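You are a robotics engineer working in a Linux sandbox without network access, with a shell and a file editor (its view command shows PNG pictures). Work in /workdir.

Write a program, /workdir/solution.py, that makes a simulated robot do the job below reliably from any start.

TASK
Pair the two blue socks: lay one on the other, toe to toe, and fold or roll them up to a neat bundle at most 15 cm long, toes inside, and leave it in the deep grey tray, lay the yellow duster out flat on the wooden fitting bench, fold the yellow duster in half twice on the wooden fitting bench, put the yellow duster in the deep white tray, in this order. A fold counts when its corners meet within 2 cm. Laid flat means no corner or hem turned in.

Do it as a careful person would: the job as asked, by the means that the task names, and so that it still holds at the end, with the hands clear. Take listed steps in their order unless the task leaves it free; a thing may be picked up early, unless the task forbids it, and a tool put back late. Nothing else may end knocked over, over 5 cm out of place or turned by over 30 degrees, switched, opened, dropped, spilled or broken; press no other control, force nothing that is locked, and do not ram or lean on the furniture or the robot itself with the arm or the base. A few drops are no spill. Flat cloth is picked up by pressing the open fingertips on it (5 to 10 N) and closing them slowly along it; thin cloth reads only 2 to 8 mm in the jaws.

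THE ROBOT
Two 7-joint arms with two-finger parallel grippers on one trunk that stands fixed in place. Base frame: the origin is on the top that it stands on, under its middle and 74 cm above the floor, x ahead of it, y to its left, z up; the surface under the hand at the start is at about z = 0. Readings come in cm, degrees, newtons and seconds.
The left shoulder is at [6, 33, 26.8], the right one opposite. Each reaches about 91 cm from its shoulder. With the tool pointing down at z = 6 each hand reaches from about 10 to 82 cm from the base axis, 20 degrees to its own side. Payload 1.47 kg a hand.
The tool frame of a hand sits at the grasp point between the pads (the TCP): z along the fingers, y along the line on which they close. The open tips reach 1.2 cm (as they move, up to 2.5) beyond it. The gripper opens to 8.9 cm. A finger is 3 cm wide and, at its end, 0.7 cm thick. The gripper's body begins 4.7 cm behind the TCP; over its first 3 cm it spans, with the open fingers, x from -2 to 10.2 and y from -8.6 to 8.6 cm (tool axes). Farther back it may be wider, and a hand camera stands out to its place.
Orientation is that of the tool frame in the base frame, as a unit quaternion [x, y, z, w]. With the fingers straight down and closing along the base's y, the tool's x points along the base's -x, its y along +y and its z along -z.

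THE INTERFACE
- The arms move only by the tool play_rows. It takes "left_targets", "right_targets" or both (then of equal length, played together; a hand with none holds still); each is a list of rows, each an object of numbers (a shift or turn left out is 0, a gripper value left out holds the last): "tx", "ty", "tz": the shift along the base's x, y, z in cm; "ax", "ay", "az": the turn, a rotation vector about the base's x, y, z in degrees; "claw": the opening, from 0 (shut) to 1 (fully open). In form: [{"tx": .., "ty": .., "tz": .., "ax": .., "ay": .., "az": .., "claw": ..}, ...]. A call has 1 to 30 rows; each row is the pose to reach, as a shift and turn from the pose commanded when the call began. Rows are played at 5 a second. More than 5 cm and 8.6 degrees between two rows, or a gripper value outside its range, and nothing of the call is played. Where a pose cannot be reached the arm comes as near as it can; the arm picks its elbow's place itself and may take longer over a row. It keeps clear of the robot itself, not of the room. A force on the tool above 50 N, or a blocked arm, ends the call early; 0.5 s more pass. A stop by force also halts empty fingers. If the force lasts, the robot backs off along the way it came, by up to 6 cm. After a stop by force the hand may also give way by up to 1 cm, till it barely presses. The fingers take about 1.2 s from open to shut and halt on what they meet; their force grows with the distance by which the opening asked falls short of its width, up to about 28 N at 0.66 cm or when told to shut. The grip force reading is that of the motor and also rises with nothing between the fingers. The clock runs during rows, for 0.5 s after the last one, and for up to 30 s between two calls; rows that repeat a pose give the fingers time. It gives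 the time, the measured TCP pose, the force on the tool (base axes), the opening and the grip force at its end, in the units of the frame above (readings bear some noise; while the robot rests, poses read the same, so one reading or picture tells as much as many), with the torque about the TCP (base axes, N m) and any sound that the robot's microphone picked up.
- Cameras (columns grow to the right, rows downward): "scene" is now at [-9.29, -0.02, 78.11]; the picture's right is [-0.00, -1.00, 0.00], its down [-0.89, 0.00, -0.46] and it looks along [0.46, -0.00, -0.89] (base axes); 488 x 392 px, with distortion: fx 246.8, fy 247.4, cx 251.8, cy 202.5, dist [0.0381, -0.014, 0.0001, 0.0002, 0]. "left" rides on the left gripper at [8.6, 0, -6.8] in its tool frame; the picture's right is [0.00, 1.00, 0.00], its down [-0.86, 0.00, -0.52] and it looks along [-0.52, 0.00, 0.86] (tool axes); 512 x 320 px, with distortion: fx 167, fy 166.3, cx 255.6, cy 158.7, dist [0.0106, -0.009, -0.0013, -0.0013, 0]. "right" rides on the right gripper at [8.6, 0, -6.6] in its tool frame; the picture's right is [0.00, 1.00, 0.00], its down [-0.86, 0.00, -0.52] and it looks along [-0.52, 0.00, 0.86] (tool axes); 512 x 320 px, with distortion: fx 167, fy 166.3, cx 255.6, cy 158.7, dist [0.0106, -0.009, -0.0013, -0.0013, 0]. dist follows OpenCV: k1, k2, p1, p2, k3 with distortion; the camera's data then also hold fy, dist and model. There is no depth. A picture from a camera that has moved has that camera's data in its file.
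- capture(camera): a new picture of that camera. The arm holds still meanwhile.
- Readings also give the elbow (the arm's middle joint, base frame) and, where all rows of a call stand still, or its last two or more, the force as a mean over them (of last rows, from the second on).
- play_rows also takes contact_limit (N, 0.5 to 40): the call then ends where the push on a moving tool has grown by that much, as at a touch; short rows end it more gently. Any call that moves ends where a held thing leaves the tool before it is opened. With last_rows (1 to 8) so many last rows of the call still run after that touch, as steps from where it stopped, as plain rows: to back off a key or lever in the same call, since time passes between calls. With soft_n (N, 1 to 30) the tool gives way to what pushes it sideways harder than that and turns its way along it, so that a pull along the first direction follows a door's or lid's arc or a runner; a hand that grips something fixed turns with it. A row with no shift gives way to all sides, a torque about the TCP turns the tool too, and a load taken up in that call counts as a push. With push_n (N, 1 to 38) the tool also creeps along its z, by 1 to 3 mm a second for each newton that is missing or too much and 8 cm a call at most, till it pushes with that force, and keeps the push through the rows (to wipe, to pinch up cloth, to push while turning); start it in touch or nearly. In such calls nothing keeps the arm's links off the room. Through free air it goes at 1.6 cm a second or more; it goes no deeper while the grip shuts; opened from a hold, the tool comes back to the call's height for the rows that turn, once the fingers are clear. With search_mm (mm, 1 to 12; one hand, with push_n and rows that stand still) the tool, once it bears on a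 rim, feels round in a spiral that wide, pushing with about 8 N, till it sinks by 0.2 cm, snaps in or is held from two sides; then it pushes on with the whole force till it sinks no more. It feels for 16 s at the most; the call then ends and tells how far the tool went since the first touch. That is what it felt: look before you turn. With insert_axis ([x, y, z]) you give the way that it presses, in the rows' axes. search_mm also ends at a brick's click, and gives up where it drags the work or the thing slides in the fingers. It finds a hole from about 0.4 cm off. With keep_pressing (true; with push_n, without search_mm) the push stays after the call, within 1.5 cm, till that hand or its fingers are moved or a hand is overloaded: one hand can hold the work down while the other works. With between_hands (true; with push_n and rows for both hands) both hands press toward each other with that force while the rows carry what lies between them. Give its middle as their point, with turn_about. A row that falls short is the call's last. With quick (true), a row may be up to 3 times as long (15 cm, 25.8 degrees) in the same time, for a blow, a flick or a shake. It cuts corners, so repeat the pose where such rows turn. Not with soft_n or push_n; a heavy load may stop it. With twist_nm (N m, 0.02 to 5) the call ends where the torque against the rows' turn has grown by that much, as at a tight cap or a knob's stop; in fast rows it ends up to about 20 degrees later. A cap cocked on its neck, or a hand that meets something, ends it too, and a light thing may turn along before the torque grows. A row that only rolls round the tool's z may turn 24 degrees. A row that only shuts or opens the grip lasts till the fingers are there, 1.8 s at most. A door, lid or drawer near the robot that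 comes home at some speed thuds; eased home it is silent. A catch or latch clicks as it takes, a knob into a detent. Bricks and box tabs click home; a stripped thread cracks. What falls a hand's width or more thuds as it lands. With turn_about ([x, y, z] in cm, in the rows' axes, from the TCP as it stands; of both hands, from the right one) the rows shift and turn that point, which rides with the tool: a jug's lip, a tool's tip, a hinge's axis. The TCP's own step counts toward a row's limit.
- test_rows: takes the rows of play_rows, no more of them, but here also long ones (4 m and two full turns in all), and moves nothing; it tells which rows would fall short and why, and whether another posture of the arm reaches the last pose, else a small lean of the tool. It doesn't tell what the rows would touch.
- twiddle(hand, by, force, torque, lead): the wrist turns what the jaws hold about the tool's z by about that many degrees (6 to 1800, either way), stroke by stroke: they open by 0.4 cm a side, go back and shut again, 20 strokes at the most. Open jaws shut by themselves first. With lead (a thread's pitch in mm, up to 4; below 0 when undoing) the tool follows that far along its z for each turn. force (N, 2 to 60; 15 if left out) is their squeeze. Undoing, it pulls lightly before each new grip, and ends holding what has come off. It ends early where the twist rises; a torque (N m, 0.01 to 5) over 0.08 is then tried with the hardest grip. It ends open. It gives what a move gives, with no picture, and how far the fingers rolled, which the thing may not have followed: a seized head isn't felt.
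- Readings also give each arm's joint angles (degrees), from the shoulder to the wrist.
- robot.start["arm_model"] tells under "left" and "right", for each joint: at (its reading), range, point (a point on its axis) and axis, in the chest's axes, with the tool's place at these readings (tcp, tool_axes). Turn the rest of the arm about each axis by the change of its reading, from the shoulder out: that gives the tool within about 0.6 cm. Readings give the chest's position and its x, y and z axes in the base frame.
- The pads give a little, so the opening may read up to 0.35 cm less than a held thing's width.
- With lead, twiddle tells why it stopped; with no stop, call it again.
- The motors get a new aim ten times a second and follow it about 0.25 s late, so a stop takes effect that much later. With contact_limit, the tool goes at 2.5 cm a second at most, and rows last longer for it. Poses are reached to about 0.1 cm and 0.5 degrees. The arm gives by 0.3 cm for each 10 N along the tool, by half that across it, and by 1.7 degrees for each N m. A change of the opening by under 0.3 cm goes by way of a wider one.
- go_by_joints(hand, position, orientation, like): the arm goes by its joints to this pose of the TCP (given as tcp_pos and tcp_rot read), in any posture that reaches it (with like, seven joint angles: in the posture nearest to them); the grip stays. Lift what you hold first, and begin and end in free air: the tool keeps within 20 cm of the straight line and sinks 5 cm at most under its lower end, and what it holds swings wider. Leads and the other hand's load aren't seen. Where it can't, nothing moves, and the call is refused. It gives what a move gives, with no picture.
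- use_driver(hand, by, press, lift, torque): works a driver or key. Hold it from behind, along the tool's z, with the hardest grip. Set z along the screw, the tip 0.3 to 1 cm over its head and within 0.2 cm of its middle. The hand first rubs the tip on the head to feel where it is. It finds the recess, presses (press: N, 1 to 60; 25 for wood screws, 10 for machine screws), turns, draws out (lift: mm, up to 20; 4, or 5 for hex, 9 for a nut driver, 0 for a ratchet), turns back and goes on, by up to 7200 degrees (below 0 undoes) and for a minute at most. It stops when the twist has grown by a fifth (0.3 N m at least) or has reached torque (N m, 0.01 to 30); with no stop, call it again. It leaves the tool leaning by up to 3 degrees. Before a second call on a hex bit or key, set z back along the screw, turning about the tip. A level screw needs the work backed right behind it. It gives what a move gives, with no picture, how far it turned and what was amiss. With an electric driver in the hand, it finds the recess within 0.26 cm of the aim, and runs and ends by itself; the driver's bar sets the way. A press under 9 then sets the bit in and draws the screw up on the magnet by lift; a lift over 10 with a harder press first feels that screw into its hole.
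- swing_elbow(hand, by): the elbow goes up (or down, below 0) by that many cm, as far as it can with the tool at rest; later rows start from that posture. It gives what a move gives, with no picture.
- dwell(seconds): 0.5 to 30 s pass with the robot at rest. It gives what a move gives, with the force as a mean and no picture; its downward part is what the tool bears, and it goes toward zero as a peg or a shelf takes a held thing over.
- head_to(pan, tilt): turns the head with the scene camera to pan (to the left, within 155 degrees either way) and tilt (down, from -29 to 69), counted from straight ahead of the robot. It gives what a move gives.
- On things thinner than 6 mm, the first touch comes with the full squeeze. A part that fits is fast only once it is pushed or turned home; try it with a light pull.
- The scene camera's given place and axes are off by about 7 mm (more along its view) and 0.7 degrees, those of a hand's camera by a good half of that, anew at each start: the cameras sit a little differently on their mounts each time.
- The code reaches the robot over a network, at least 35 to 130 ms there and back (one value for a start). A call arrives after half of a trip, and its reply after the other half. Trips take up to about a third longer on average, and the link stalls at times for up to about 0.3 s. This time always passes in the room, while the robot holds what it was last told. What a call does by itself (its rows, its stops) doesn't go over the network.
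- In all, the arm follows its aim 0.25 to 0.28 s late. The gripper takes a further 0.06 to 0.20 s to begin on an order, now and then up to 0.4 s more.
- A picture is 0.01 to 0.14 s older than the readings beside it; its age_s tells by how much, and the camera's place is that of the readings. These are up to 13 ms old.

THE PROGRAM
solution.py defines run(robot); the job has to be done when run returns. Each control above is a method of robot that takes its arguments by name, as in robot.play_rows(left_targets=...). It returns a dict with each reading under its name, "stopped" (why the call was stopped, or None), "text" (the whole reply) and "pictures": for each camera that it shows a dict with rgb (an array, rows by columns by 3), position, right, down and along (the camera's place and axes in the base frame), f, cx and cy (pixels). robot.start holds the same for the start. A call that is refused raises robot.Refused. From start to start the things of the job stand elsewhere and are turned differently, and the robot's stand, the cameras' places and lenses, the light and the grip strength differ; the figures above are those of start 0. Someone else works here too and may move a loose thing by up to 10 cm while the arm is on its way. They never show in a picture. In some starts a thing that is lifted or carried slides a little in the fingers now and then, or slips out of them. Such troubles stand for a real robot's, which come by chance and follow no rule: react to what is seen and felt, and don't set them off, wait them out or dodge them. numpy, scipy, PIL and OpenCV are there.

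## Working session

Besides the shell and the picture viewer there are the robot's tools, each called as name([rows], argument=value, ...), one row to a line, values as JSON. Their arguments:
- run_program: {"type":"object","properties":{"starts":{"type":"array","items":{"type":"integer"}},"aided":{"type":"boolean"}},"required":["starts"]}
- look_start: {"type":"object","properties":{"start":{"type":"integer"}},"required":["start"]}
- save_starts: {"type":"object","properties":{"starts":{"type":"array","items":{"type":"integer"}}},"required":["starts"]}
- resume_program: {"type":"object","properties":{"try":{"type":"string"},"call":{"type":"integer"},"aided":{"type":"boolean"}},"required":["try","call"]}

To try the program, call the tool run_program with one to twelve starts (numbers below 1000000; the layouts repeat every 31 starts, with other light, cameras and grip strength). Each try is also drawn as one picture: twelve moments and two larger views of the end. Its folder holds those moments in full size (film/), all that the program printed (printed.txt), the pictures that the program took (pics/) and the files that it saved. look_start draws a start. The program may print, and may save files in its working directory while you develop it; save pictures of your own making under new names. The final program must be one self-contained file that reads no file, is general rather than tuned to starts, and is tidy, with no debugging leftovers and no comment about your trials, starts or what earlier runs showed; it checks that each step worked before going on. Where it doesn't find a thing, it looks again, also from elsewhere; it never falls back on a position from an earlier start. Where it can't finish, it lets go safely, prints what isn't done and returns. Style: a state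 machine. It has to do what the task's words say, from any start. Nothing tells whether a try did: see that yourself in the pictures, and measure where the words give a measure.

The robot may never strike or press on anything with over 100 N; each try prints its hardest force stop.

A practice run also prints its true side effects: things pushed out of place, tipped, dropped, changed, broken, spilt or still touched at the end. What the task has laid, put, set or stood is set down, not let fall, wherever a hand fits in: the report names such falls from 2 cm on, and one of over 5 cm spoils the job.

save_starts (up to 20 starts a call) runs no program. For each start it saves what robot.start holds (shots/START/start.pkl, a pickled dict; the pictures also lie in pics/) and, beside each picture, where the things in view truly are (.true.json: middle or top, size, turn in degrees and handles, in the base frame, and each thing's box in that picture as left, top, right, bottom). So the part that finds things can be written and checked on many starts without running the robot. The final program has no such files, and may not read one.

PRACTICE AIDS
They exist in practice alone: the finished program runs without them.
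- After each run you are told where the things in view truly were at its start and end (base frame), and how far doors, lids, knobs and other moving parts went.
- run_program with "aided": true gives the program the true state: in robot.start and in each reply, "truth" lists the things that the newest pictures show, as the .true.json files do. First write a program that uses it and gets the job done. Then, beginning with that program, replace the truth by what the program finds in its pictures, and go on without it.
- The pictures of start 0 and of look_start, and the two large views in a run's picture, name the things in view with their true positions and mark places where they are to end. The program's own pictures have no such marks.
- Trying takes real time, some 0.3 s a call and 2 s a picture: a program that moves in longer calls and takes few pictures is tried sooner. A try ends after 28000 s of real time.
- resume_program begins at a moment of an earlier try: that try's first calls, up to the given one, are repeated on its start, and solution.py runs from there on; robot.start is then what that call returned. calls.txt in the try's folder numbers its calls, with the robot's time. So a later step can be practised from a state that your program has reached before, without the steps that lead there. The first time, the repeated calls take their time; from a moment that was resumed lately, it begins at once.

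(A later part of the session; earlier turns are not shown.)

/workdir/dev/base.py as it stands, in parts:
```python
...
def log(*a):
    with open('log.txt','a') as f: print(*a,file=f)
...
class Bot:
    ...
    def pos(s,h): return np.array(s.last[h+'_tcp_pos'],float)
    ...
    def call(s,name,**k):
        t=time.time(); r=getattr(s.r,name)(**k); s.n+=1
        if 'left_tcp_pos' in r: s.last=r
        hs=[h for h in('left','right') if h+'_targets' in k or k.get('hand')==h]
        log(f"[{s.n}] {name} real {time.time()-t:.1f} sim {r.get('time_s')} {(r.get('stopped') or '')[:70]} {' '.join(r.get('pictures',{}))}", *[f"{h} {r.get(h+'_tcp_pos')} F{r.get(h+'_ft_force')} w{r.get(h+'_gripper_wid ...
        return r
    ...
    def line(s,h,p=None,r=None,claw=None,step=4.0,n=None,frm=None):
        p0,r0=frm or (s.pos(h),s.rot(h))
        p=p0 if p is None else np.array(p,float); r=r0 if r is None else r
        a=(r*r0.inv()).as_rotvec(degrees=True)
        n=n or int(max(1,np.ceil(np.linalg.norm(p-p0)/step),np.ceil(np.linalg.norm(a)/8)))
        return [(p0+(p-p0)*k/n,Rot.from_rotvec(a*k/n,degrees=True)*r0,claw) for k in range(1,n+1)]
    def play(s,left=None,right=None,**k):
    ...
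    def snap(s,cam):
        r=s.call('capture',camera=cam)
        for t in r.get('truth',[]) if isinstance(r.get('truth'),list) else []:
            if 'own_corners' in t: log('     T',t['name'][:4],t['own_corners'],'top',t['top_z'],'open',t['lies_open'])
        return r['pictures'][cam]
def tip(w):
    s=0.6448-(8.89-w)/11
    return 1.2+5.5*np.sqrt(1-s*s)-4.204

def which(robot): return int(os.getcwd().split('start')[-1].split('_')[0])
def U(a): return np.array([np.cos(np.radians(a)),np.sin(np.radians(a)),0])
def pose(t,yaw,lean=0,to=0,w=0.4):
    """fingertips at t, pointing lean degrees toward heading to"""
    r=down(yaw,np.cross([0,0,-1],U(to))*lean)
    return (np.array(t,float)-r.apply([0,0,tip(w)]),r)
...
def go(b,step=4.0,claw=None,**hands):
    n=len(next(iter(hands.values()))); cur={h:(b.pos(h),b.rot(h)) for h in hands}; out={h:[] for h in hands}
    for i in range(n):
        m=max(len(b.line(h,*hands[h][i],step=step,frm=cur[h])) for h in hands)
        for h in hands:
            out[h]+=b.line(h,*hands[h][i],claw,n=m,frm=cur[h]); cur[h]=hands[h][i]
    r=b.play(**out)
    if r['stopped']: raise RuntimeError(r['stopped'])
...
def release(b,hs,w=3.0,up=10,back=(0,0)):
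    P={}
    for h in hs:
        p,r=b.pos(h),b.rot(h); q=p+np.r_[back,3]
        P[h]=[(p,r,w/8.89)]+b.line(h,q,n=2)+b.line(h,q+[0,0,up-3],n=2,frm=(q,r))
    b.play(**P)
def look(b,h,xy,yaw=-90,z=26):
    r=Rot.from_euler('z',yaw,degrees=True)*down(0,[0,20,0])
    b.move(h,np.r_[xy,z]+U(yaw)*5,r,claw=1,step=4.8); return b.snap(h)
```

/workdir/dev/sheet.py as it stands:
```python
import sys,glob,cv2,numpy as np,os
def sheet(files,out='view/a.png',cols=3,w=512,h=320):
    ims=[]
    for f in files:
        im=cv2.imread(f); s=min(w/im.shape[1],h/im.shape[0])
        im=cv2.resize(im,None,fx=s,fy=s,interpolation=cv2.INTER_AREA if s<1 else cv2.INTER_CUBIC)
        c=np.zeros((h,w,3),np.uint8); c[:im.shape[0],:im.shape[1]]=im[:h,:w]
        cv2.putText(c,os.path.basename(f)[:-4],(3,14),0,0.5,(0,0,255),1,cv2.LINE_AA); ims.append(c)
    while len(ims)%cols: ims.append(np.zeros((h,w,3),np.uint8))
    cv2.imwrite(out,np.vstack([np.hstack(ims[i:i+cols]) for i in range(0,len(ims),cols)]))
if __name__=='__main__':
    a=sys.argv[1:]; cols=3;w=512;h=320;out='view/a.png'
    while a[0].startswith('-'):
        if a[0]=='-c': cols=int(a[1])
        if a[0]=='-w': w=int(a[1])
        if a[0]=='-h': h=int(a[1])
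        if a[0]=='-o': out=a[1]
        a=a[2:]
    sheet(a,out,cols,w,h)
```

View /workdir/view/a.png

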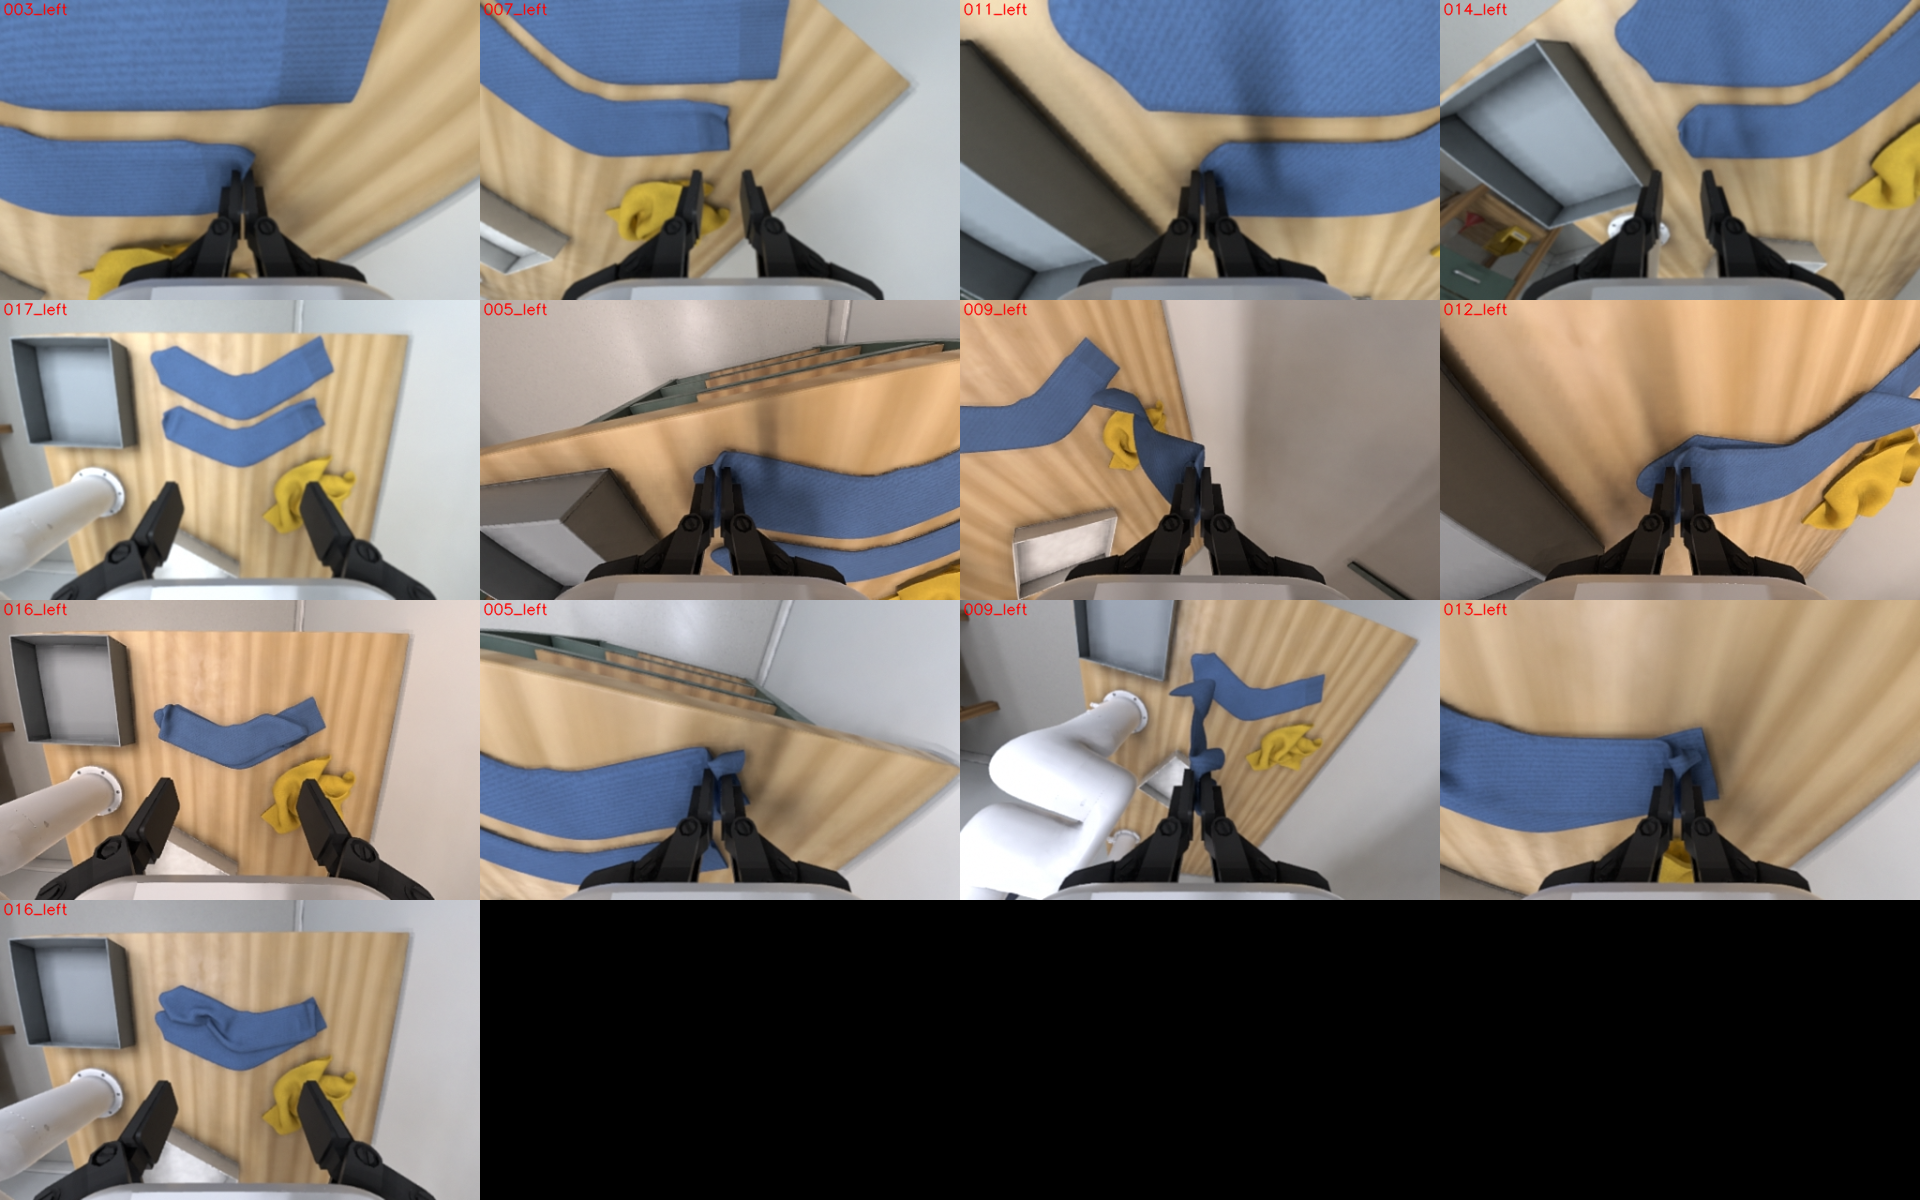

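```bash
cd /workdir && cat >> dev/base.py <<'E'
def truth(b,name):
    r=b.call('dwell',seconds=0.5) if False else b.lastT
    return [np.array(t['own_corners']) for t in r if name in t['name'] and 'own_corners' in t]
def ang(v): return np.degrees(np.arctan2(v[1],v[0]))
def wrap(a,c=0,per=360): return (a-c+per/2)%per-per/2+c
def pin(b,h,xy,close,w=3.0,lean=0,to=0,F=7,top=0.6,near=-100,z0=0.25):
    yaw=wrap(close-90,near,180); ex=1.2*np.sin(np.radians(lean))
    def P(z,ww): return pose(np.r_[xy[:2],z+ex],yaw,lean,to,w=ww)
    go(b,4.5,w/8.89,**{h:[P(top+5,w),P(top+0.4,w)]})
    b.play(**{h:[P(z0-0.03*F,w)+(w/8.89,)]*2+[P(z0-0.03*F,0.5)+(0,)]})
    return yaw
E
sed -i "s/        return r\['pictures'\]\[cam\]/        s.lastT=r.get('truth'); return r['pictures'][cam]/" dev/base.py
cat > dev/e5.py <<'E'
L='left'
def V(x,y,z=0): return np.array([x,y,z],float)
OFF=V(0,-11.7)
def carry(b,src,dst,axis,yaw,dyaw,h,s,lean=0,to=0,end=0.9):
    d=U(axis); d2=U(axis+dyaw); Z=V(0,0,1)
    def P(p,y): return pose(p,y,lean,to)
    go(b,2.5,left=[P(src+Z*3,yaw),P(src+d*s*0.3+Z*h*0.55,yaw),P(src+d*s+Z*h,yaw),P(dst+d2*s+Z*h,yaw+dyaw),P(dst+d2*s*0.3+Z*h*0.55,yaw+dyaw),P(dst+Z*3,yaw+dyaw),P(dst+Z*(end+1.2*np.sin(np.radians(lean))),yaw+dyaw)])
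    b.snap(L); release(b,[L]); look(b,L,[40,52])
def toe(b,h,s,first):
    B=truth(b,'sock')[0]; rot=ang(B[2]-B[0])+4.4
    tipp=V(*B[0][:2]); src=tipp+U(-29+rot)*1.8; dst=V(21.9,51.3)+U(-29+(20 if first else 0))*1.8
    yaw=pin(b,L,src,-29+rot); carry(b,src,dst,0+rot,yaw,20 if first else -rot,h,s)
def cuff(b,h,s,first,side=False,lean=0):
    B=truth(b,'sock')[0]; e=V(*(B[3]-B[2])[:2]); rot=ang(e)-119.3; c=V(*B[2][:2]); r2=-20 if first else 0
    a,t=(0.9,2.2) if side else (3.8,0.8)
    src=c+U(119.3+rot)*a+U(209.3+rot)*t; dst=V(59.4,48.4)+U(119.3+r2)*a+U(209.3+r2)*t
    yaw=pin(b,L,src,29+rot+(90 if side else 0),lean=lean,to=29+rot,near=-150 if side else -80); carry(b,src,dst,180+rot,yaw,r2-rot,h,s,lean,29+rot)
def run(robot):
    b=Bot(robot); s=which(robot)//31; log('start',s, time.ctime()); b.lastT=robot.start['truth']
    if s in(0,1):
        T=V(24.6,58.6); dang=0; d=U(dang)
        yaw=pin(b,L,T,0 if s==0 else 20)
        def P(o,s_,z,lean): return pose(o+d*s_+[0,0,z],yaw,lean,dang)
        top=36 if s==0 else 30
        go(b,3.5,left=[P(T,1,5,5),P(T,7,14,15),P(T,18,26,30),P(T,top-8,top,40)]); T2=T+OFF
        go(b,2,left=[P(T2,top-7,top,40)]); b.snap(L); b.snap('scene')
        go(b,2.5,left=[P(T2,18,22,35),P(T2,5.5,9,25),P(T2,0,1.2,20)])
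        release(b,[L]); look(b,L,[40,50])
    if s==2: toe(b,20,11,True); cuff(b,20,11,False)
    if s==3: toe(b,10,3,True); cuff(b,10,3,False)
    if s==4: cuff(b,15,6,True); toe(b,15,6,False)
    if s==5: cuff(b,7,1.5,True); toe(b,7,1.5,False)
    if s==6: cuff(b,12,4,True,True,25); toe(b,12,4,False)
    if s==7:
        src=V(52,57.2); yaw=pin(b,L,src,119,near=-150); carry(b,src,src+OFF+V(-1,0),180,yaw,-20,3.5,0)
        toe(b,12,4,False)
    log(time.ctime())
E
cat dev/base.py dev/e5.py > solution.py
```

```text
(no output)
```

run_program(starts=[0,31,62,93,124,155,186,217], aided=true)

```text
start 0: the program ran to its end; ended at 22 s after 10 calls; force stops 0; side effects: none; picture: runs/008_start0/film.png
truly, at the start (base frame, cm): blue sock middle [40.0, 58.6, 0.3], its own corners (two of the hem, then the upper outer ends) [[21.9, 63.0, 0.6], [39.4, 50.2, 0.2], [59.4, 60.1, 0.3], [55.7, 66.7, 0.6]], the middle of its top edge [37.2, 59.8, 0.2], 100% lying open; blue sock middle [40.0, 46.9, 0.3], its own corners (two of the hem, then the upper outer ends) [[21.9, 51.3, 0.6], [39.4, 38.5, 0.2], [59.4, 48.4, 0.3], [55.7, 55.0, 0.6]], the middle of its top edge [37.2, 48.1, 0.2], 100% lying open; yellow duster middle [56.2, 32.4, 1.9], its own corners [[65.4, 38.7, 1.5], [64.7, 28.0, 0.3], [45.4, 26.5, 0.5], [60.3, 42.5, 1.5]], 30% lying open; wooden fitting bench top [34.5, -0.5, 0.0], turned -90.0 degrees; deep white tray top [25.5, 9.8, 0.4], turned -34.0 degrees; deep white tray middle [25.5, 9.8, 2.3], turned -34.0 degrees; deep grey tray middle [7.2, 54.9, 2.3], turned -92.0 degrees
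truly, at the end (base frame, cm): deep grey tray top [7.2, 54.9, 0.4], turned -92.0 degrees; blue sock middle [37.7, 48.5, 1.3], its own corners (two of the hem, then the upper outer ends) [[23.5, 50.0, 0.8], [35.8, 42.5, 1.4], [54.2, 49.3, 0.6], [49.9, 53.8, 0.7]], the middle of its top edge [34.8, 51.4, 0.8], 77% lying open; blue sock middle [40.0, 46.9, 0.2], its own corners (two of the hem, then the upper outer ends) [[21.9, 51.3, 0.5], [39.4, 38.5, 0.2], [59.4, 48.4, 0.2], [55.7, 55.0, 0.6]], the middle of its top edge [37.2, 48.1, 0.1], 100% lying open; yellow duster middle [56.2, 32.4, 1.9], its own corners [[65.4, 38.7, 1.5], [64.7, 28.0, 0.3], [45.4, 26.5, 0.5], [60.3, 42.5, 1.5]], 30% lying open; wooden fitting bench top [34.5, -0.5, 0.0], turned -90.0 degrees; deep white tray top [25.5, 9.8, 0.4], turned -34.0 degrees; deep white tray middle [25.5, 9.8, 2.3], turned -34.0 degrees; deep grey tray middle [7.2, 54.9, 2.3], turned -92.0 degrees

start 31: the program ran to its end; ended at 23 s after 10 calls; force stops 0; side effects: none; picture: runs/008_start31/film.png
truly, at the start (base frame, cm): blue sock middle [40.0, 58.7, 0.3], its own corners (two of the hem, then the upper outer ends) [[21.9, 63.0, 0.6], [39.3, 50.2, 0.2], [59.4, 60.1, 0.3], [55.6, 66.7, 0.6]], the middle of its top edge [37.2, 59.8, 0.2], 100% lying open; blue sock middle [40.0, 47.0, 0.3], its own corners (two of the hem, then the upper outer ends) [[21.9, 51.3, 0.6], [39.3, 38.5, 0.2], [59.4, 48.4, 0.3], [55.6, 55.0, 0.6]], the middle of its top edge [37.2, 48.1, 0.2], 100% lying open; yellow duster middle [56.2, 32.5, 1.9], its own corners [[65.4, 38.7, 1.5], [64.6, 28.0, 0.3], [45.4, 26.5, 0.5], [60.3, 42.5, 1.5]], 30% lying open; wooden fitting bench top [34.5,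 -0.5, 0.0], turned -90.0 degrees; deep white tray top [25.4, 9.8, 0.4], turned -34.0 degrees; deep white tray middle [25.4, 9.8, 2.3], turned -34.0 degrees; deep grey tray middle [7.2, 54.9, 2.3], turned -92.0 degrees
truly, at the end (base frame, cm): deep grey tray top [7.2, 54.9, 0.4], turned -92.0 degrees; blue sock middle [37.9, 45.6, 0.8], its own corners (two of the hem, then the upper outer ends) [[21.6, 48.7, 0.9], [39.3, 36.9, 0.4], [52.3, 53.8, 0.5], [46.0, 55.7, 1.0]], the middle of its top edge [36.3, 45.8, 0.8], 94% lying open; blue sock middle [40.0, 46.9, 0.2], its own corners (two of the hem, then the upper outer ends) [[21.8, 51.3, 0.5], [39.3, 38.5, 0.1], [59.4, 48.5, 0.3], [55.6, 54.8, 0.8]], the middle of its top edge [37.2, 48.1, 0.2], 100% lying open; yellow duster middle [56.2, 32.5, 1.9], its own corners [[65.4, 38.7, 1.5], [64.6, 28.0, 0.3], [45.4, 26.5, 0.5], [60.3, 42.5, 1.5]], 30% lying open; wooden fitting bench top [34.5, -0.5, 0.0], turned -90.0 degrees; deep white tray top [25.4, 9.8, 0.4], turned -34.0 degrees; deep white tray middle [25.4, 9.8, 2.3], turned -34.0 degrees; deep grey tray middle [7.2, 54.9, 2.3], turned -92.0 degrees

start 62: the program ran to its end; ended at 33 s after 14 calls; force stops 0; side effects: none; picture: runs/008_start62/film.png
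truly, at the start (base frame, cm): blue sock middle [40.0, 58.7, 0.3], its own corners (two of the hem, then the upper outer ends) [[21.9, 63.0, 0.6], [39.3, 50.2, 0.2], [59.4, 60.1, 0.3], [55.6, 66.7, 0.6]], the middle of its top edge [37.2, 59.8, 0.2], 100% lying open; blue sock middle [40.0, 47.0, 0.3], its own corners (two of the hem, then the upper outer ends) [[21.9, 51.3, 0.6], [39.3, 38.5, 0.2], [59.4, 48.4, 0.3], [55.6, 55.0, 0.6]], the middle of its top edge [37.2, 48.1, 0.2], 100% lying open; yellow duster middle [56.2, 32.5, 1.9], its own corners [[65.4, 38.7, 1.5], [64.6, 28.0, 0.3], [45.4, 26.5, 0.5], [60.3, 42.5, 1.5]], 30% lying open; wooden fitting bench top [34.5, -0.5, 0.0], turned -90.0 degrees; deep white tray top [25.4, 9.8, 0.4], turned -34.0 degrees; deep white tray middle [25.4, 9.8, 2.3], turned -34.0 degrees; deep grey tray middle [7.2, 54.9, 2.3], turned -92.0 degrees
truly, at the end (base frame, cm): deep grey tray top [7.2, 54.9, 0.4], turned -92.0 degrees; blue sock middle [41.5, 51.3, 0.9], its own corners (two of the hem, then the upper outer ends) [[24.5, 53.1, 0.3], [44.1, 51.0, 0.1], [58.9, 48.7, 0.9], [56.9, 53.6, 0.9]], the middle of its top edge [37.8, 51.6, 2.0], 68% lying open; blue sock middle [39.9, 46.8, 0.2], its own corners (two of the hem, then the upper outer ends) [[22.3, 51.5, 0.2], [39.4, 38.5, 0.1], [58.7, 48.0, 0.2], [55.0, 54.5, 0.4]], the middle of its top edge [37.3, 47.9, 0.1], 100% lying open; yellow duster middle [56.2, 32.5, 1.9], its own corners [[65.4, 38.7, 1.5], [64.6, 28.0, 0.3], [45.4, 26.5, 0.5], [60.3, 42.5, 1.5]], 30% lying open; wooden fitting bench top [34.5, -0.5, 0.0], turned -90.0 degrees; deep white tray top [25.4, 9.8, 0.4], turned -34.0 degrees; deep white tray middle [25.4, 9.8, 2.3], turned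 -34.0 degrees; deep grey tray middle [7.2, 54.9, 2.3], turned -92.0 degrees

start 93: the program ran to its end; ended at 34 s after 14 calls; force stops 0; side effects: none; picture: runs/008_start93/film.png
truly, at the start (base frame, cm): blue sock middle [40.0, 58.7, 0.3], its own corners (two of the hem, then the upper outer ends) [[21.9, 63.0, 0.6], [39.3, 50.2, 0.2], [59.4, 60.1, 0.3], [55.6, 66.7, 0.6]], the middle of its top edge [37.2, 59.8, 0.2], 100% lying open; blue sock middle [40.0, 47.0, 0.3], its own corners (two of the hem, then the upper outer ends) [[21.9, 51.3, 0.6], [39.3, 38.5, 0.2], [59.4, 48.4, 0.3], [55.6, 55.0, 0.6]], the middle of its top edge [37.2, 48.1, 0.2], 100% lying open; yellow duster middle [56.2, 32.5, 1.9], its own corners [[65.4, 38.7, 1.5], [64.6, 28.0, 0.3], [45.4, 26.5, 0.5], [60.3, 42.5, 1.5]], 30% lying open; wooden fitting bench top [34.5, -0.5, 0.0], turned -90.0 degrees; deep white tray top [25.4, 9.8, 0.4], turned -34.0 degrees; deep white tray middle [25.4, 9.8, 2.3], turned -34.0 degrees
truly, at the end (base frame, cm): deep grey tray top [7.2, 54.9, 0.4], turned -92.0 degrees; blue sock middle [41.1, 52.3, 0.8], its own corners (two of the hem, then the upper outer ends) [[24.3, 54.3, 0.2], [41.8, 47.9, 0.1], [58.3, 48.7, 0.8], [57.1, 53.9, 1.2]], the middle of its top edge [38.1, 55.1, 1.5], 75% lying open; blue sock middle [40.0, 46.8, 0.2], its own corners (two of the hem, then the upper outer ends) [[22.4, 51.5, 0.3], [39.4, 38.4, 0.1], [58.8, 48.0, 0.2], [55.1, 54.6, 0.2]], the middle of its top edge [37.5, 47.9, 0.2], 100% lying open; yellow duster middle [56.2, 32.5, 1.9], its own corners [[65.4, 38.7, 1.5], [64.6, 28.0, 0.3], [45.4, 26.5, 0.5], [60.3, 42.5, 1.5]], 30% lying open; wooden fitting bench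 top [34.5, -0.5, 0.0], turned -90.0 degrees; deep white tray top [25.4, 9.8, 0.4], turned -34.0 degrees; deep white tray middle [25.4, 9.8, 2.3], turned -34.0 degrees; deep grey tray middle [7.2, 54.9, 2.3], turned -92.0 degrees

start 124: the program ran to its end; ended at 31 s after 14 calls; force stops 0; side effects: none; picture: runs/008_start124/film.png
truly, at the start (base frame, cm): blue sock middle [40.0, 58.6, 0.3], its own corners (two of the hem, then the upper outer ends) [[21.9, 63.0, 0.6], [39.4, 50.2, 0.2], [59.4, 60.1, 0.3], [55.7, 66.7, 0.6]], the middle of its top edge [37.2, 59.8, 0.2], 100% lying open; blue sock middle [40.0, 46.9, 0.3], its own corners (two of the hem, then the upper outer ends) [[21.9, 51.3, 0.6], [39.4, 38.5, 0.2], [59.4, 48.4, 0.3], [55.7, 55.0, 0.6]], the middle of its top edge [37.2, 48.1, 0.2], 100% lying open; yellow duster middle [56.2, 32.4, 1.9], its own corners [[65.4, 38.7, 1.5], [64.7, 28.0, 0.3], [45.4, 26.5, 0.5], [60.3, 42.5, 1.5]], 30% lying open; wooden fitting bench top [34.5, -0.5, 0.0], turned -90.0 degrees; deep white tray top [25.5, 9.8, 0.4], turned -34.0 degrees; deep white tray middle [25.5, 9.8, 2.3], turned -34.0 degrees; deep grey tray middle [7.2, 54.9, 2.3], turned -92.0 degrees
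truly, at the end (base frame, cm): deep grey tray top [7.2, 54.9, 0.4], turned -92.0 degrees; blue sock middle [39.0, 52.0, 0.7], its own corners (two of the hem, then the upper outer ends) [[21.5, 51.2, 0.1], [41.2, 47.5, 0.4], [56.8, 51.3, 0.8], [55.0, 56.7, 1.2]], the middle of its top edge [35.6, 54.0, 1.4], 81% lying open; blue sock middle [39.9, 46.8, 0.2], its own corners (two of the hem, then the upper outer ends) [[22.1, 51.0, 0.1], [39.4, 38.5, 0.1], [58.8, 48.8, 0.2], [54.3, 55.0, 0.2]], the middle of its top edge [37.3, 47.9, 0.1], 100% lying open; yellow duster middle [56.2, 32.4, 1.9], its own corners [[65.4, 38.7, 1.5], [64.7, 28.0, 0.3], [45.4, 26.5, 0.5], [60.3, 42.5, 1.5]], 30% lying open; wooden fitting bench top [34.5, -0.5, 0.0], turned -90.0 degrees; deep white tray top [25.5, 9.8, 0.4], turned -34.0 degrees; deep white tray middle [25.5, 9.8, 2.3], turned -34.0 degrees; deep grey tray middle [7.2, 54.9, 2.3], turned -92.0 degrees

start 155: the program ran to its end; ended at 30 s after 14 calls; force stops 0; side effects: none; picture: runs/008_start155/film.png
truly, at the start (base frame, cm): blue sock middle [40.0, 58.7, 0.3], its own corners (two of the hem, then the upper outer ends) [[21.9, 63.0, 0.6], [39.3, 50.2, 0.2], [59.4, 60.1, 0.3], [55.6, 66.7, 0.6]], the middle of its top edge [37.2, 59.8, 0.2], 100% lying open; blue sock middle [40.0, 47.0, 0.3], its own corners (two of the hem, then the upper outer ends) [[21.9, 51.3, 0.6], [39.3, 38.5, 0.2], [59.4, 48.4, 0.3], [55.6, 55.0, 0.6]], the middle of its top edge [37.2, 48.1, 0.2], 100% lying open; yellow duster middle [56.2, 32.5, 1.9], its own corners [[65.4, 38.7, 1.5], [64.6, 28.0, 0.3], [45.4, 26.5, 0.5], [60.3, 42.5, 1.5]], 30% lying open; wooden fitting bench top [34.5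, -0.5, 0.0], turned -90.0 degrees; deep white tray top [25.4, 9.8, 0.4], turned -34.0 degrees; deep white tray middle [25.4, 9.8, 2.3], turned -34.0 degrees
truly, at the end (base frame, cm): deep grey tray top [7.2, 54.9, 0.4], turned -92.0 degrees; blue sock middle [38.8, 52.6, 0.7], its own corners (two of the hem, then the upper outer ends) [[22.1, 50.9, 0.2], [40.4, 47.5, 0.1], [56.2, 52.2, 0.9], [54.8, 57.6, 1.3]], the middle of its top edge [35.3, 54.8, 0.4], 82% lying open; blue sock middle [39.8, 46.5, 0.2], its own corners (two of the hem, then the upper outer ends) [[22.2, 50.4, 0.1], [39.4, 38.1, 0.1], [58.8, 49.0, 0.2], [54.3, 55.2, 0.2]], the middle of its top edge [37.0, 47.3, 0.1], 100% lying open; yellow duster middle [56.2, 32.5, 1.9], its own corners [[65.4, 38.7, 1.5], [64.6, 28.0, 0.3], [45.4, 26.5, 0.5], [60.3, 42.5, 1.5]], 30% lying open; wooden fitting bench top [34.5, -0.5, 0.0], turned -90.0 degrees; deep white tray top [25.4, 9.8, 0.4], turned -34.0 degrees; deep white tray middle [25.4, 9.8, 2.3], turned -34.0 degrees; deep grey tray middle [7.2, 54.9, 2.3], turned -92.0 degrees

start 186: the program ran to its end; ended at 29 s after 14 calls; force stops 0; side effects: none; picture: runs/008_start186/film.png
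truly, at the start (base frame, cm): blue sock middle [40.0, 58.6, 0.3], its own corners (two of the hem, then the upper outer ends) [[21.9, 63.0, 0.6], [39.4, 50.2, 0.2], [59.4, 60.1, 0.3], [55.7, 66.7, 0.6]], the middle of its top edge [37.2, 59.8, 0.2], 100% lying open; blue sock middle [40.0, 46.9, 0.3], its own corners (two of the hem, then the upper outer ends) [[21.9, 51.3, 0.6], [39.4, 38.5, 0.2], [59.4, 48.4, 0.3], [55.7, 55.0, 0.6]], the middle of its top edge [37.2, 48.1, 0.2], 100% lying open; yellow duster middle [56.2, 32.4, 1.9], its own corners [[65.4, 38.7, 1.5], [64.7, 28.0, 0.3], [45.4, 26.5, 0.5], [60.3, 42.5, 1.5]], 30% lying open; wooden fitting bench top [34.5, -0.5, 0.0], turned -90.0 degrees; deep white tray top [25.5, 9.8, 0.4], turned -34.0 degrees; deep white tray middle [25.5, 9.8, 2.3], turned -34.0 degrees; deep grey tray middle [7.2, 54.9, 2.3], turned -92.0 degrees
truly, at the end (base frame, cm): deep grey tray top [7.2, 54.9, 0.4], turned -92.0 degrees; blue sock middle [38.8, 50.2, 1.2], its own corners (two of the hem, then the upper outer ends) [[22.6, 51.1, 0.2], [38.0, 47.4, 0.1], [56.8, 49.5, 1.7], [55.1, 49.5, 0.5]], the middle of its top edge [35.8, 52.0, 0.9], 66% lying open; blue sock middle [40.3, 46.5, 0.2], its own corners (two of the hem, then the upper outer ends) [[22.7, 51.0, 0.1], [39.4, 38.4, 0.1], [59.5, 47.2, 0.2], [56.2, 54.0, 0.4]], the middle of its top edge [37.5, 47.8, 0.4], 100% lying open; yellow duster middle [56.2, 32.4, 1.9], its own corners [[65.4, 38.7, 1.5], [64.7, 28.0, 0.3], [45.4, 26.5, 0.5], [60.3, 42.5, 1.5]], 30% lying open; wooden fitting bench top [34.5, -0.5, 0.0], turned -90.0 degrees; deep white tray top [25.5, 9.8, 0.4], turned -34.0 degrees; deep white tray middle [25.5, 9.8, 2.3], turned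 -34.0 degrees; deep grey tray middle [7.2, 54.9, 2.3], turned -92.0 degrees

start 217: the program ran to its end; ended at 30 s after 14 calls; force stops 0; side effects: none; picture: runs/008_start217/film.png
truly, at the start (base frame, cm): blue sock middle [40.0, 58.6, 0.3], its own corners (two of the hem, then the upper outer ends) [[21.9, 63.0, 0.6], [39.4, 50.2, 0.2], [59.4, 60.1, 0.3], [55.7, 66.7, 0.6]], the middle of its top edge [37.2, 59.8, 0.2], 100% lying open; blue sock middle [40.0, 46.9, 0.3], its own corners (two of the hem, then the upper outer ends) [[21.9, 51.3, 0.6], [39.4, 38.5, 0.2], [59.4, 48.4, 0.3], [55.7, 55.0, 0.6]], the middle of its top edge [37.2, 48.1, 0.2], 100% lying open; yellow duster middle [56.2, 32.4, 1.9], its own corners [[65.4, 38.7, 1.5], [64.7, 28.0, 0.3], [45.4, 26.5, 0.5], [60.3, 42.5, 1.5]], 30% lying open; wooden fitting bench top [34.5, -0.5, 0.0], turned -90.0 degrees; deep white tray top [25.5, 9.8, 0.4], turned -34.0 degrees; deep white tray middle [25.5, 9.8, 2.3], turned -34.0 degrees; deep grey tray middle [7.2, 54.9, 2.3], turned -92.0 degrees
truly, at the end (base frame, cm): deep grey tray top [7.2, 54.9, 0.4], turned -92.0 degrees; blue sock middle [38.5, 49.4, 1.2], its own corners (two of the hem, then the upper outer ends) [[22.3, 51.0, 0.7], [37.3, 47.4, 0.1], [56.5, 47.3, 0.7], [55.3, 53.9, 1.0]], the middle of its top edge [35.6, 51.2, 1.6], 72% lying open; blue sock middle [40.1, 46.3, 0.3], its own corners (two of the hem, then the upper outer ends) [[22.8, 51.1, 0.1], [39.3, 38.0, 0.1], [59.2, 47.7, 0.3], [55.0, 50.3, 0.9]], the middle of its top edge [37.1, 47.3, 0.3], 100% lying open; yellow duster middle [56.2, 32.4, 1.9], its own corners [[65.4, 38.7, 1.5], [64.7, 28.0, 0.3], [45.4, 26.5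, 0.5], [60.3, 42.5, 1.5]], 30% lying open; wooden fitting bench top [34.5, -0.5, 0.0], turned -90.0 degrees; deep white tray top [25.5, 9.8, 0.4], turned -34.0 degrees; deep white tray middle [25.5, 9.8, 2.3], turned -34.0 degrees; deep grey tray middle [7.2, 54.9, 2.3], turned -92.0 degrees
```

```bash
cd /workdir; F=""; for s in 0 31; do F="$F $(ls runs/008_start$s/pics/*_left.png | tail -2)"; done; for s in 62 93 124 155 186 217; do F="$F $(ls runs/008_start$s/pics/*_left.png | awk 'NR==3||NR==5')"; done; python3 dev/sheet.py -c 4 -w 420 -h 262 $F
```

```text
(no output)
```

View /workdir/view/a.png

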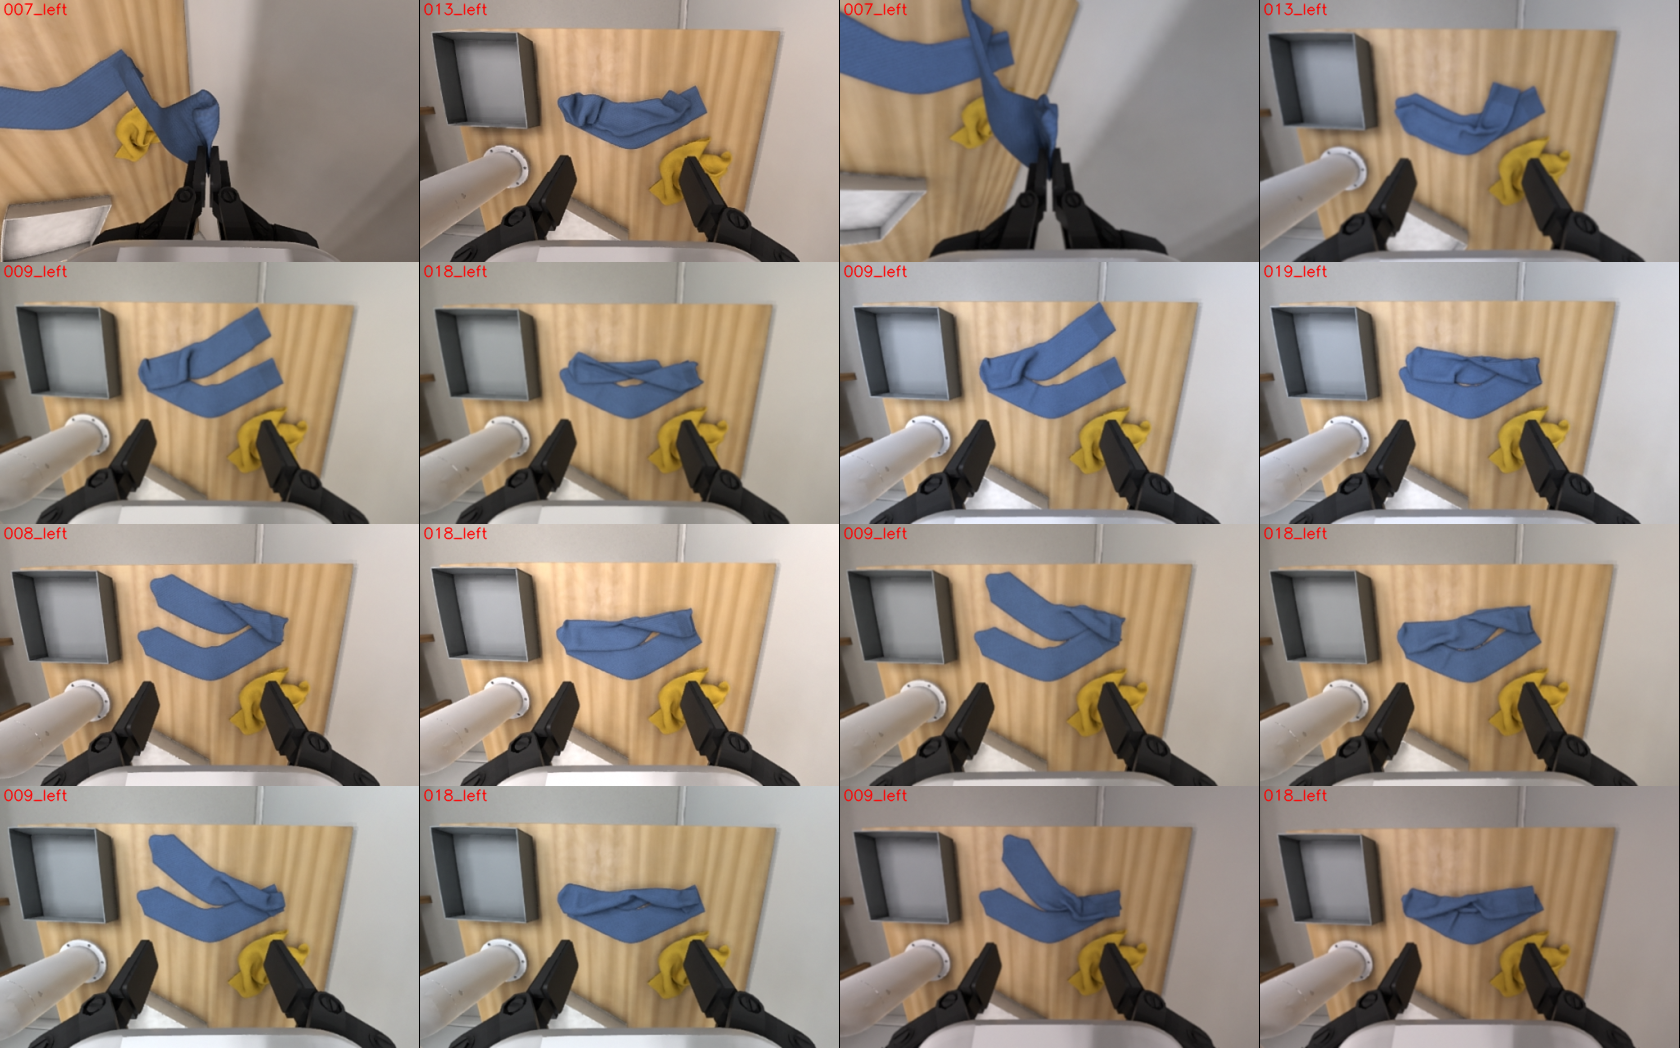

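```bash
cd /workdir && cat > dev/e6.py <<'E'
L='left'
def V(x,y,z=0): return np.array([x,y,z],float)
OFF=V(0,-11.7); Z=V(0,0,1)
def stack(b,T,close,far,lat=0,dang=0,w=3.0,slack=1.5):
    d=U(dang); yaw=pin(b,L,T,close,w=w)
    def P(o,s_,z,lean): return pose(o+d*s_+[0,0,z],yaw,lean,dang)
    T2=T+OFF; n=U(dang+90)*lat
    go(b,3.5,left=[P(T,1,4,5),P(T,9,12,15),P(T,22,25,30),P(T,32,37,45)])
    go(b,2,left=[P(T2+n,far,37,45)]); b.snap(L)
    go(b,2.5,left=[P(T2+n,far,35.5,45),P(T2+n*.6,20,20+slack+(35-far)*.6,35),P(T2,7,7+slack,25),P(T2,0,1.2,20)])
    release(b,[L]); look(b,L,[40,50])
def press(b,h,xy,close,w,top,F=7,near=-100,to=0.0):
    yaw=wrap(close-90,near,180)
    def P(z,ww): return pose(np.r_[xy[:2],z],yaw,w=ww)
    go(b,4.5,w/8.89,**{h:[P(top+4,w),P(top,w)]})
    b.play(**{h:b.line(h,*P(-0.4,w),step=0.5)},contact_limit=4)
    z0=b.pos(h)[2]-tip(w); log('surface',z0)
    b.play(**{h:[P(z0-0.03*F,max(to,0.5))+(to/8.89,)]}); return yaw
def fold(b,src,dst,yaw,end,lean=0,apex=0.85):
    Lh=np.linalg.norm(dst-src)/2; d=(dst-src)/2/Lh; a=ang(d)
    go(b,2.5,left=[pose(src+d*1+Z*3,yaw),pose(src+d*Lh*.55+Z*Lh*.65,yaw),pose(src+d*Lh+Z*(Lh*apex+1),yaw),pose(dst-d*Lh*.45+Z*(Lh*.55+end*.7),yaw,-lean*.6,a),pose(dst+Z*end,yaw,-lean,a)])
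    b.snap(L); release(b,[L],w=3.5); look(b,L,[45,48],z=20)
def run(robot):
    b=Bot(robot); s=which(robot)//31; log('start',s, time.ctime()); b.lastT=robot.start['truth']
    T,c,far,lat,dang=[(V(24.4,58.6),20,35,0,0),(V(24.4,58.6),0,35,0,0),(V(24.2,58.5),35,35,0,0),(V(24.4,58.6),20,37,0,0),
        (V(24.4,58.6),20,35,-2,0),(V(25.6,57.8),45,34,0,3),(V(24.0,59.4),10,35,0,-2),(V(24.4,58.6),20,35,0,0)][s]
    stack(b,T,c,far,lat,dang)
    src=V(24.6,50.0) if s%2 else V(25.2,49.3); c=0 if s%4<2 else -25
    yaw=press(b,L,src,c,4.5,1.5); b.snap(L)
    fold(b,src,V(78-src[0],src[1]),yaw,2.0,lean=0 if s<4 else 25)
    src=V(40.3,43.6)
    yaw=press(b,L,src,28 if s%2 else 10,5.5,3); b.snap(L)
    fold(b,src,src+U(28)*15.5,yaw,3.2,lean=0 if s<4 else 25)
    log(time.ctime())
E
cat dev/base.py dev/e6.py > solution.py
```

```text
(no output)
```

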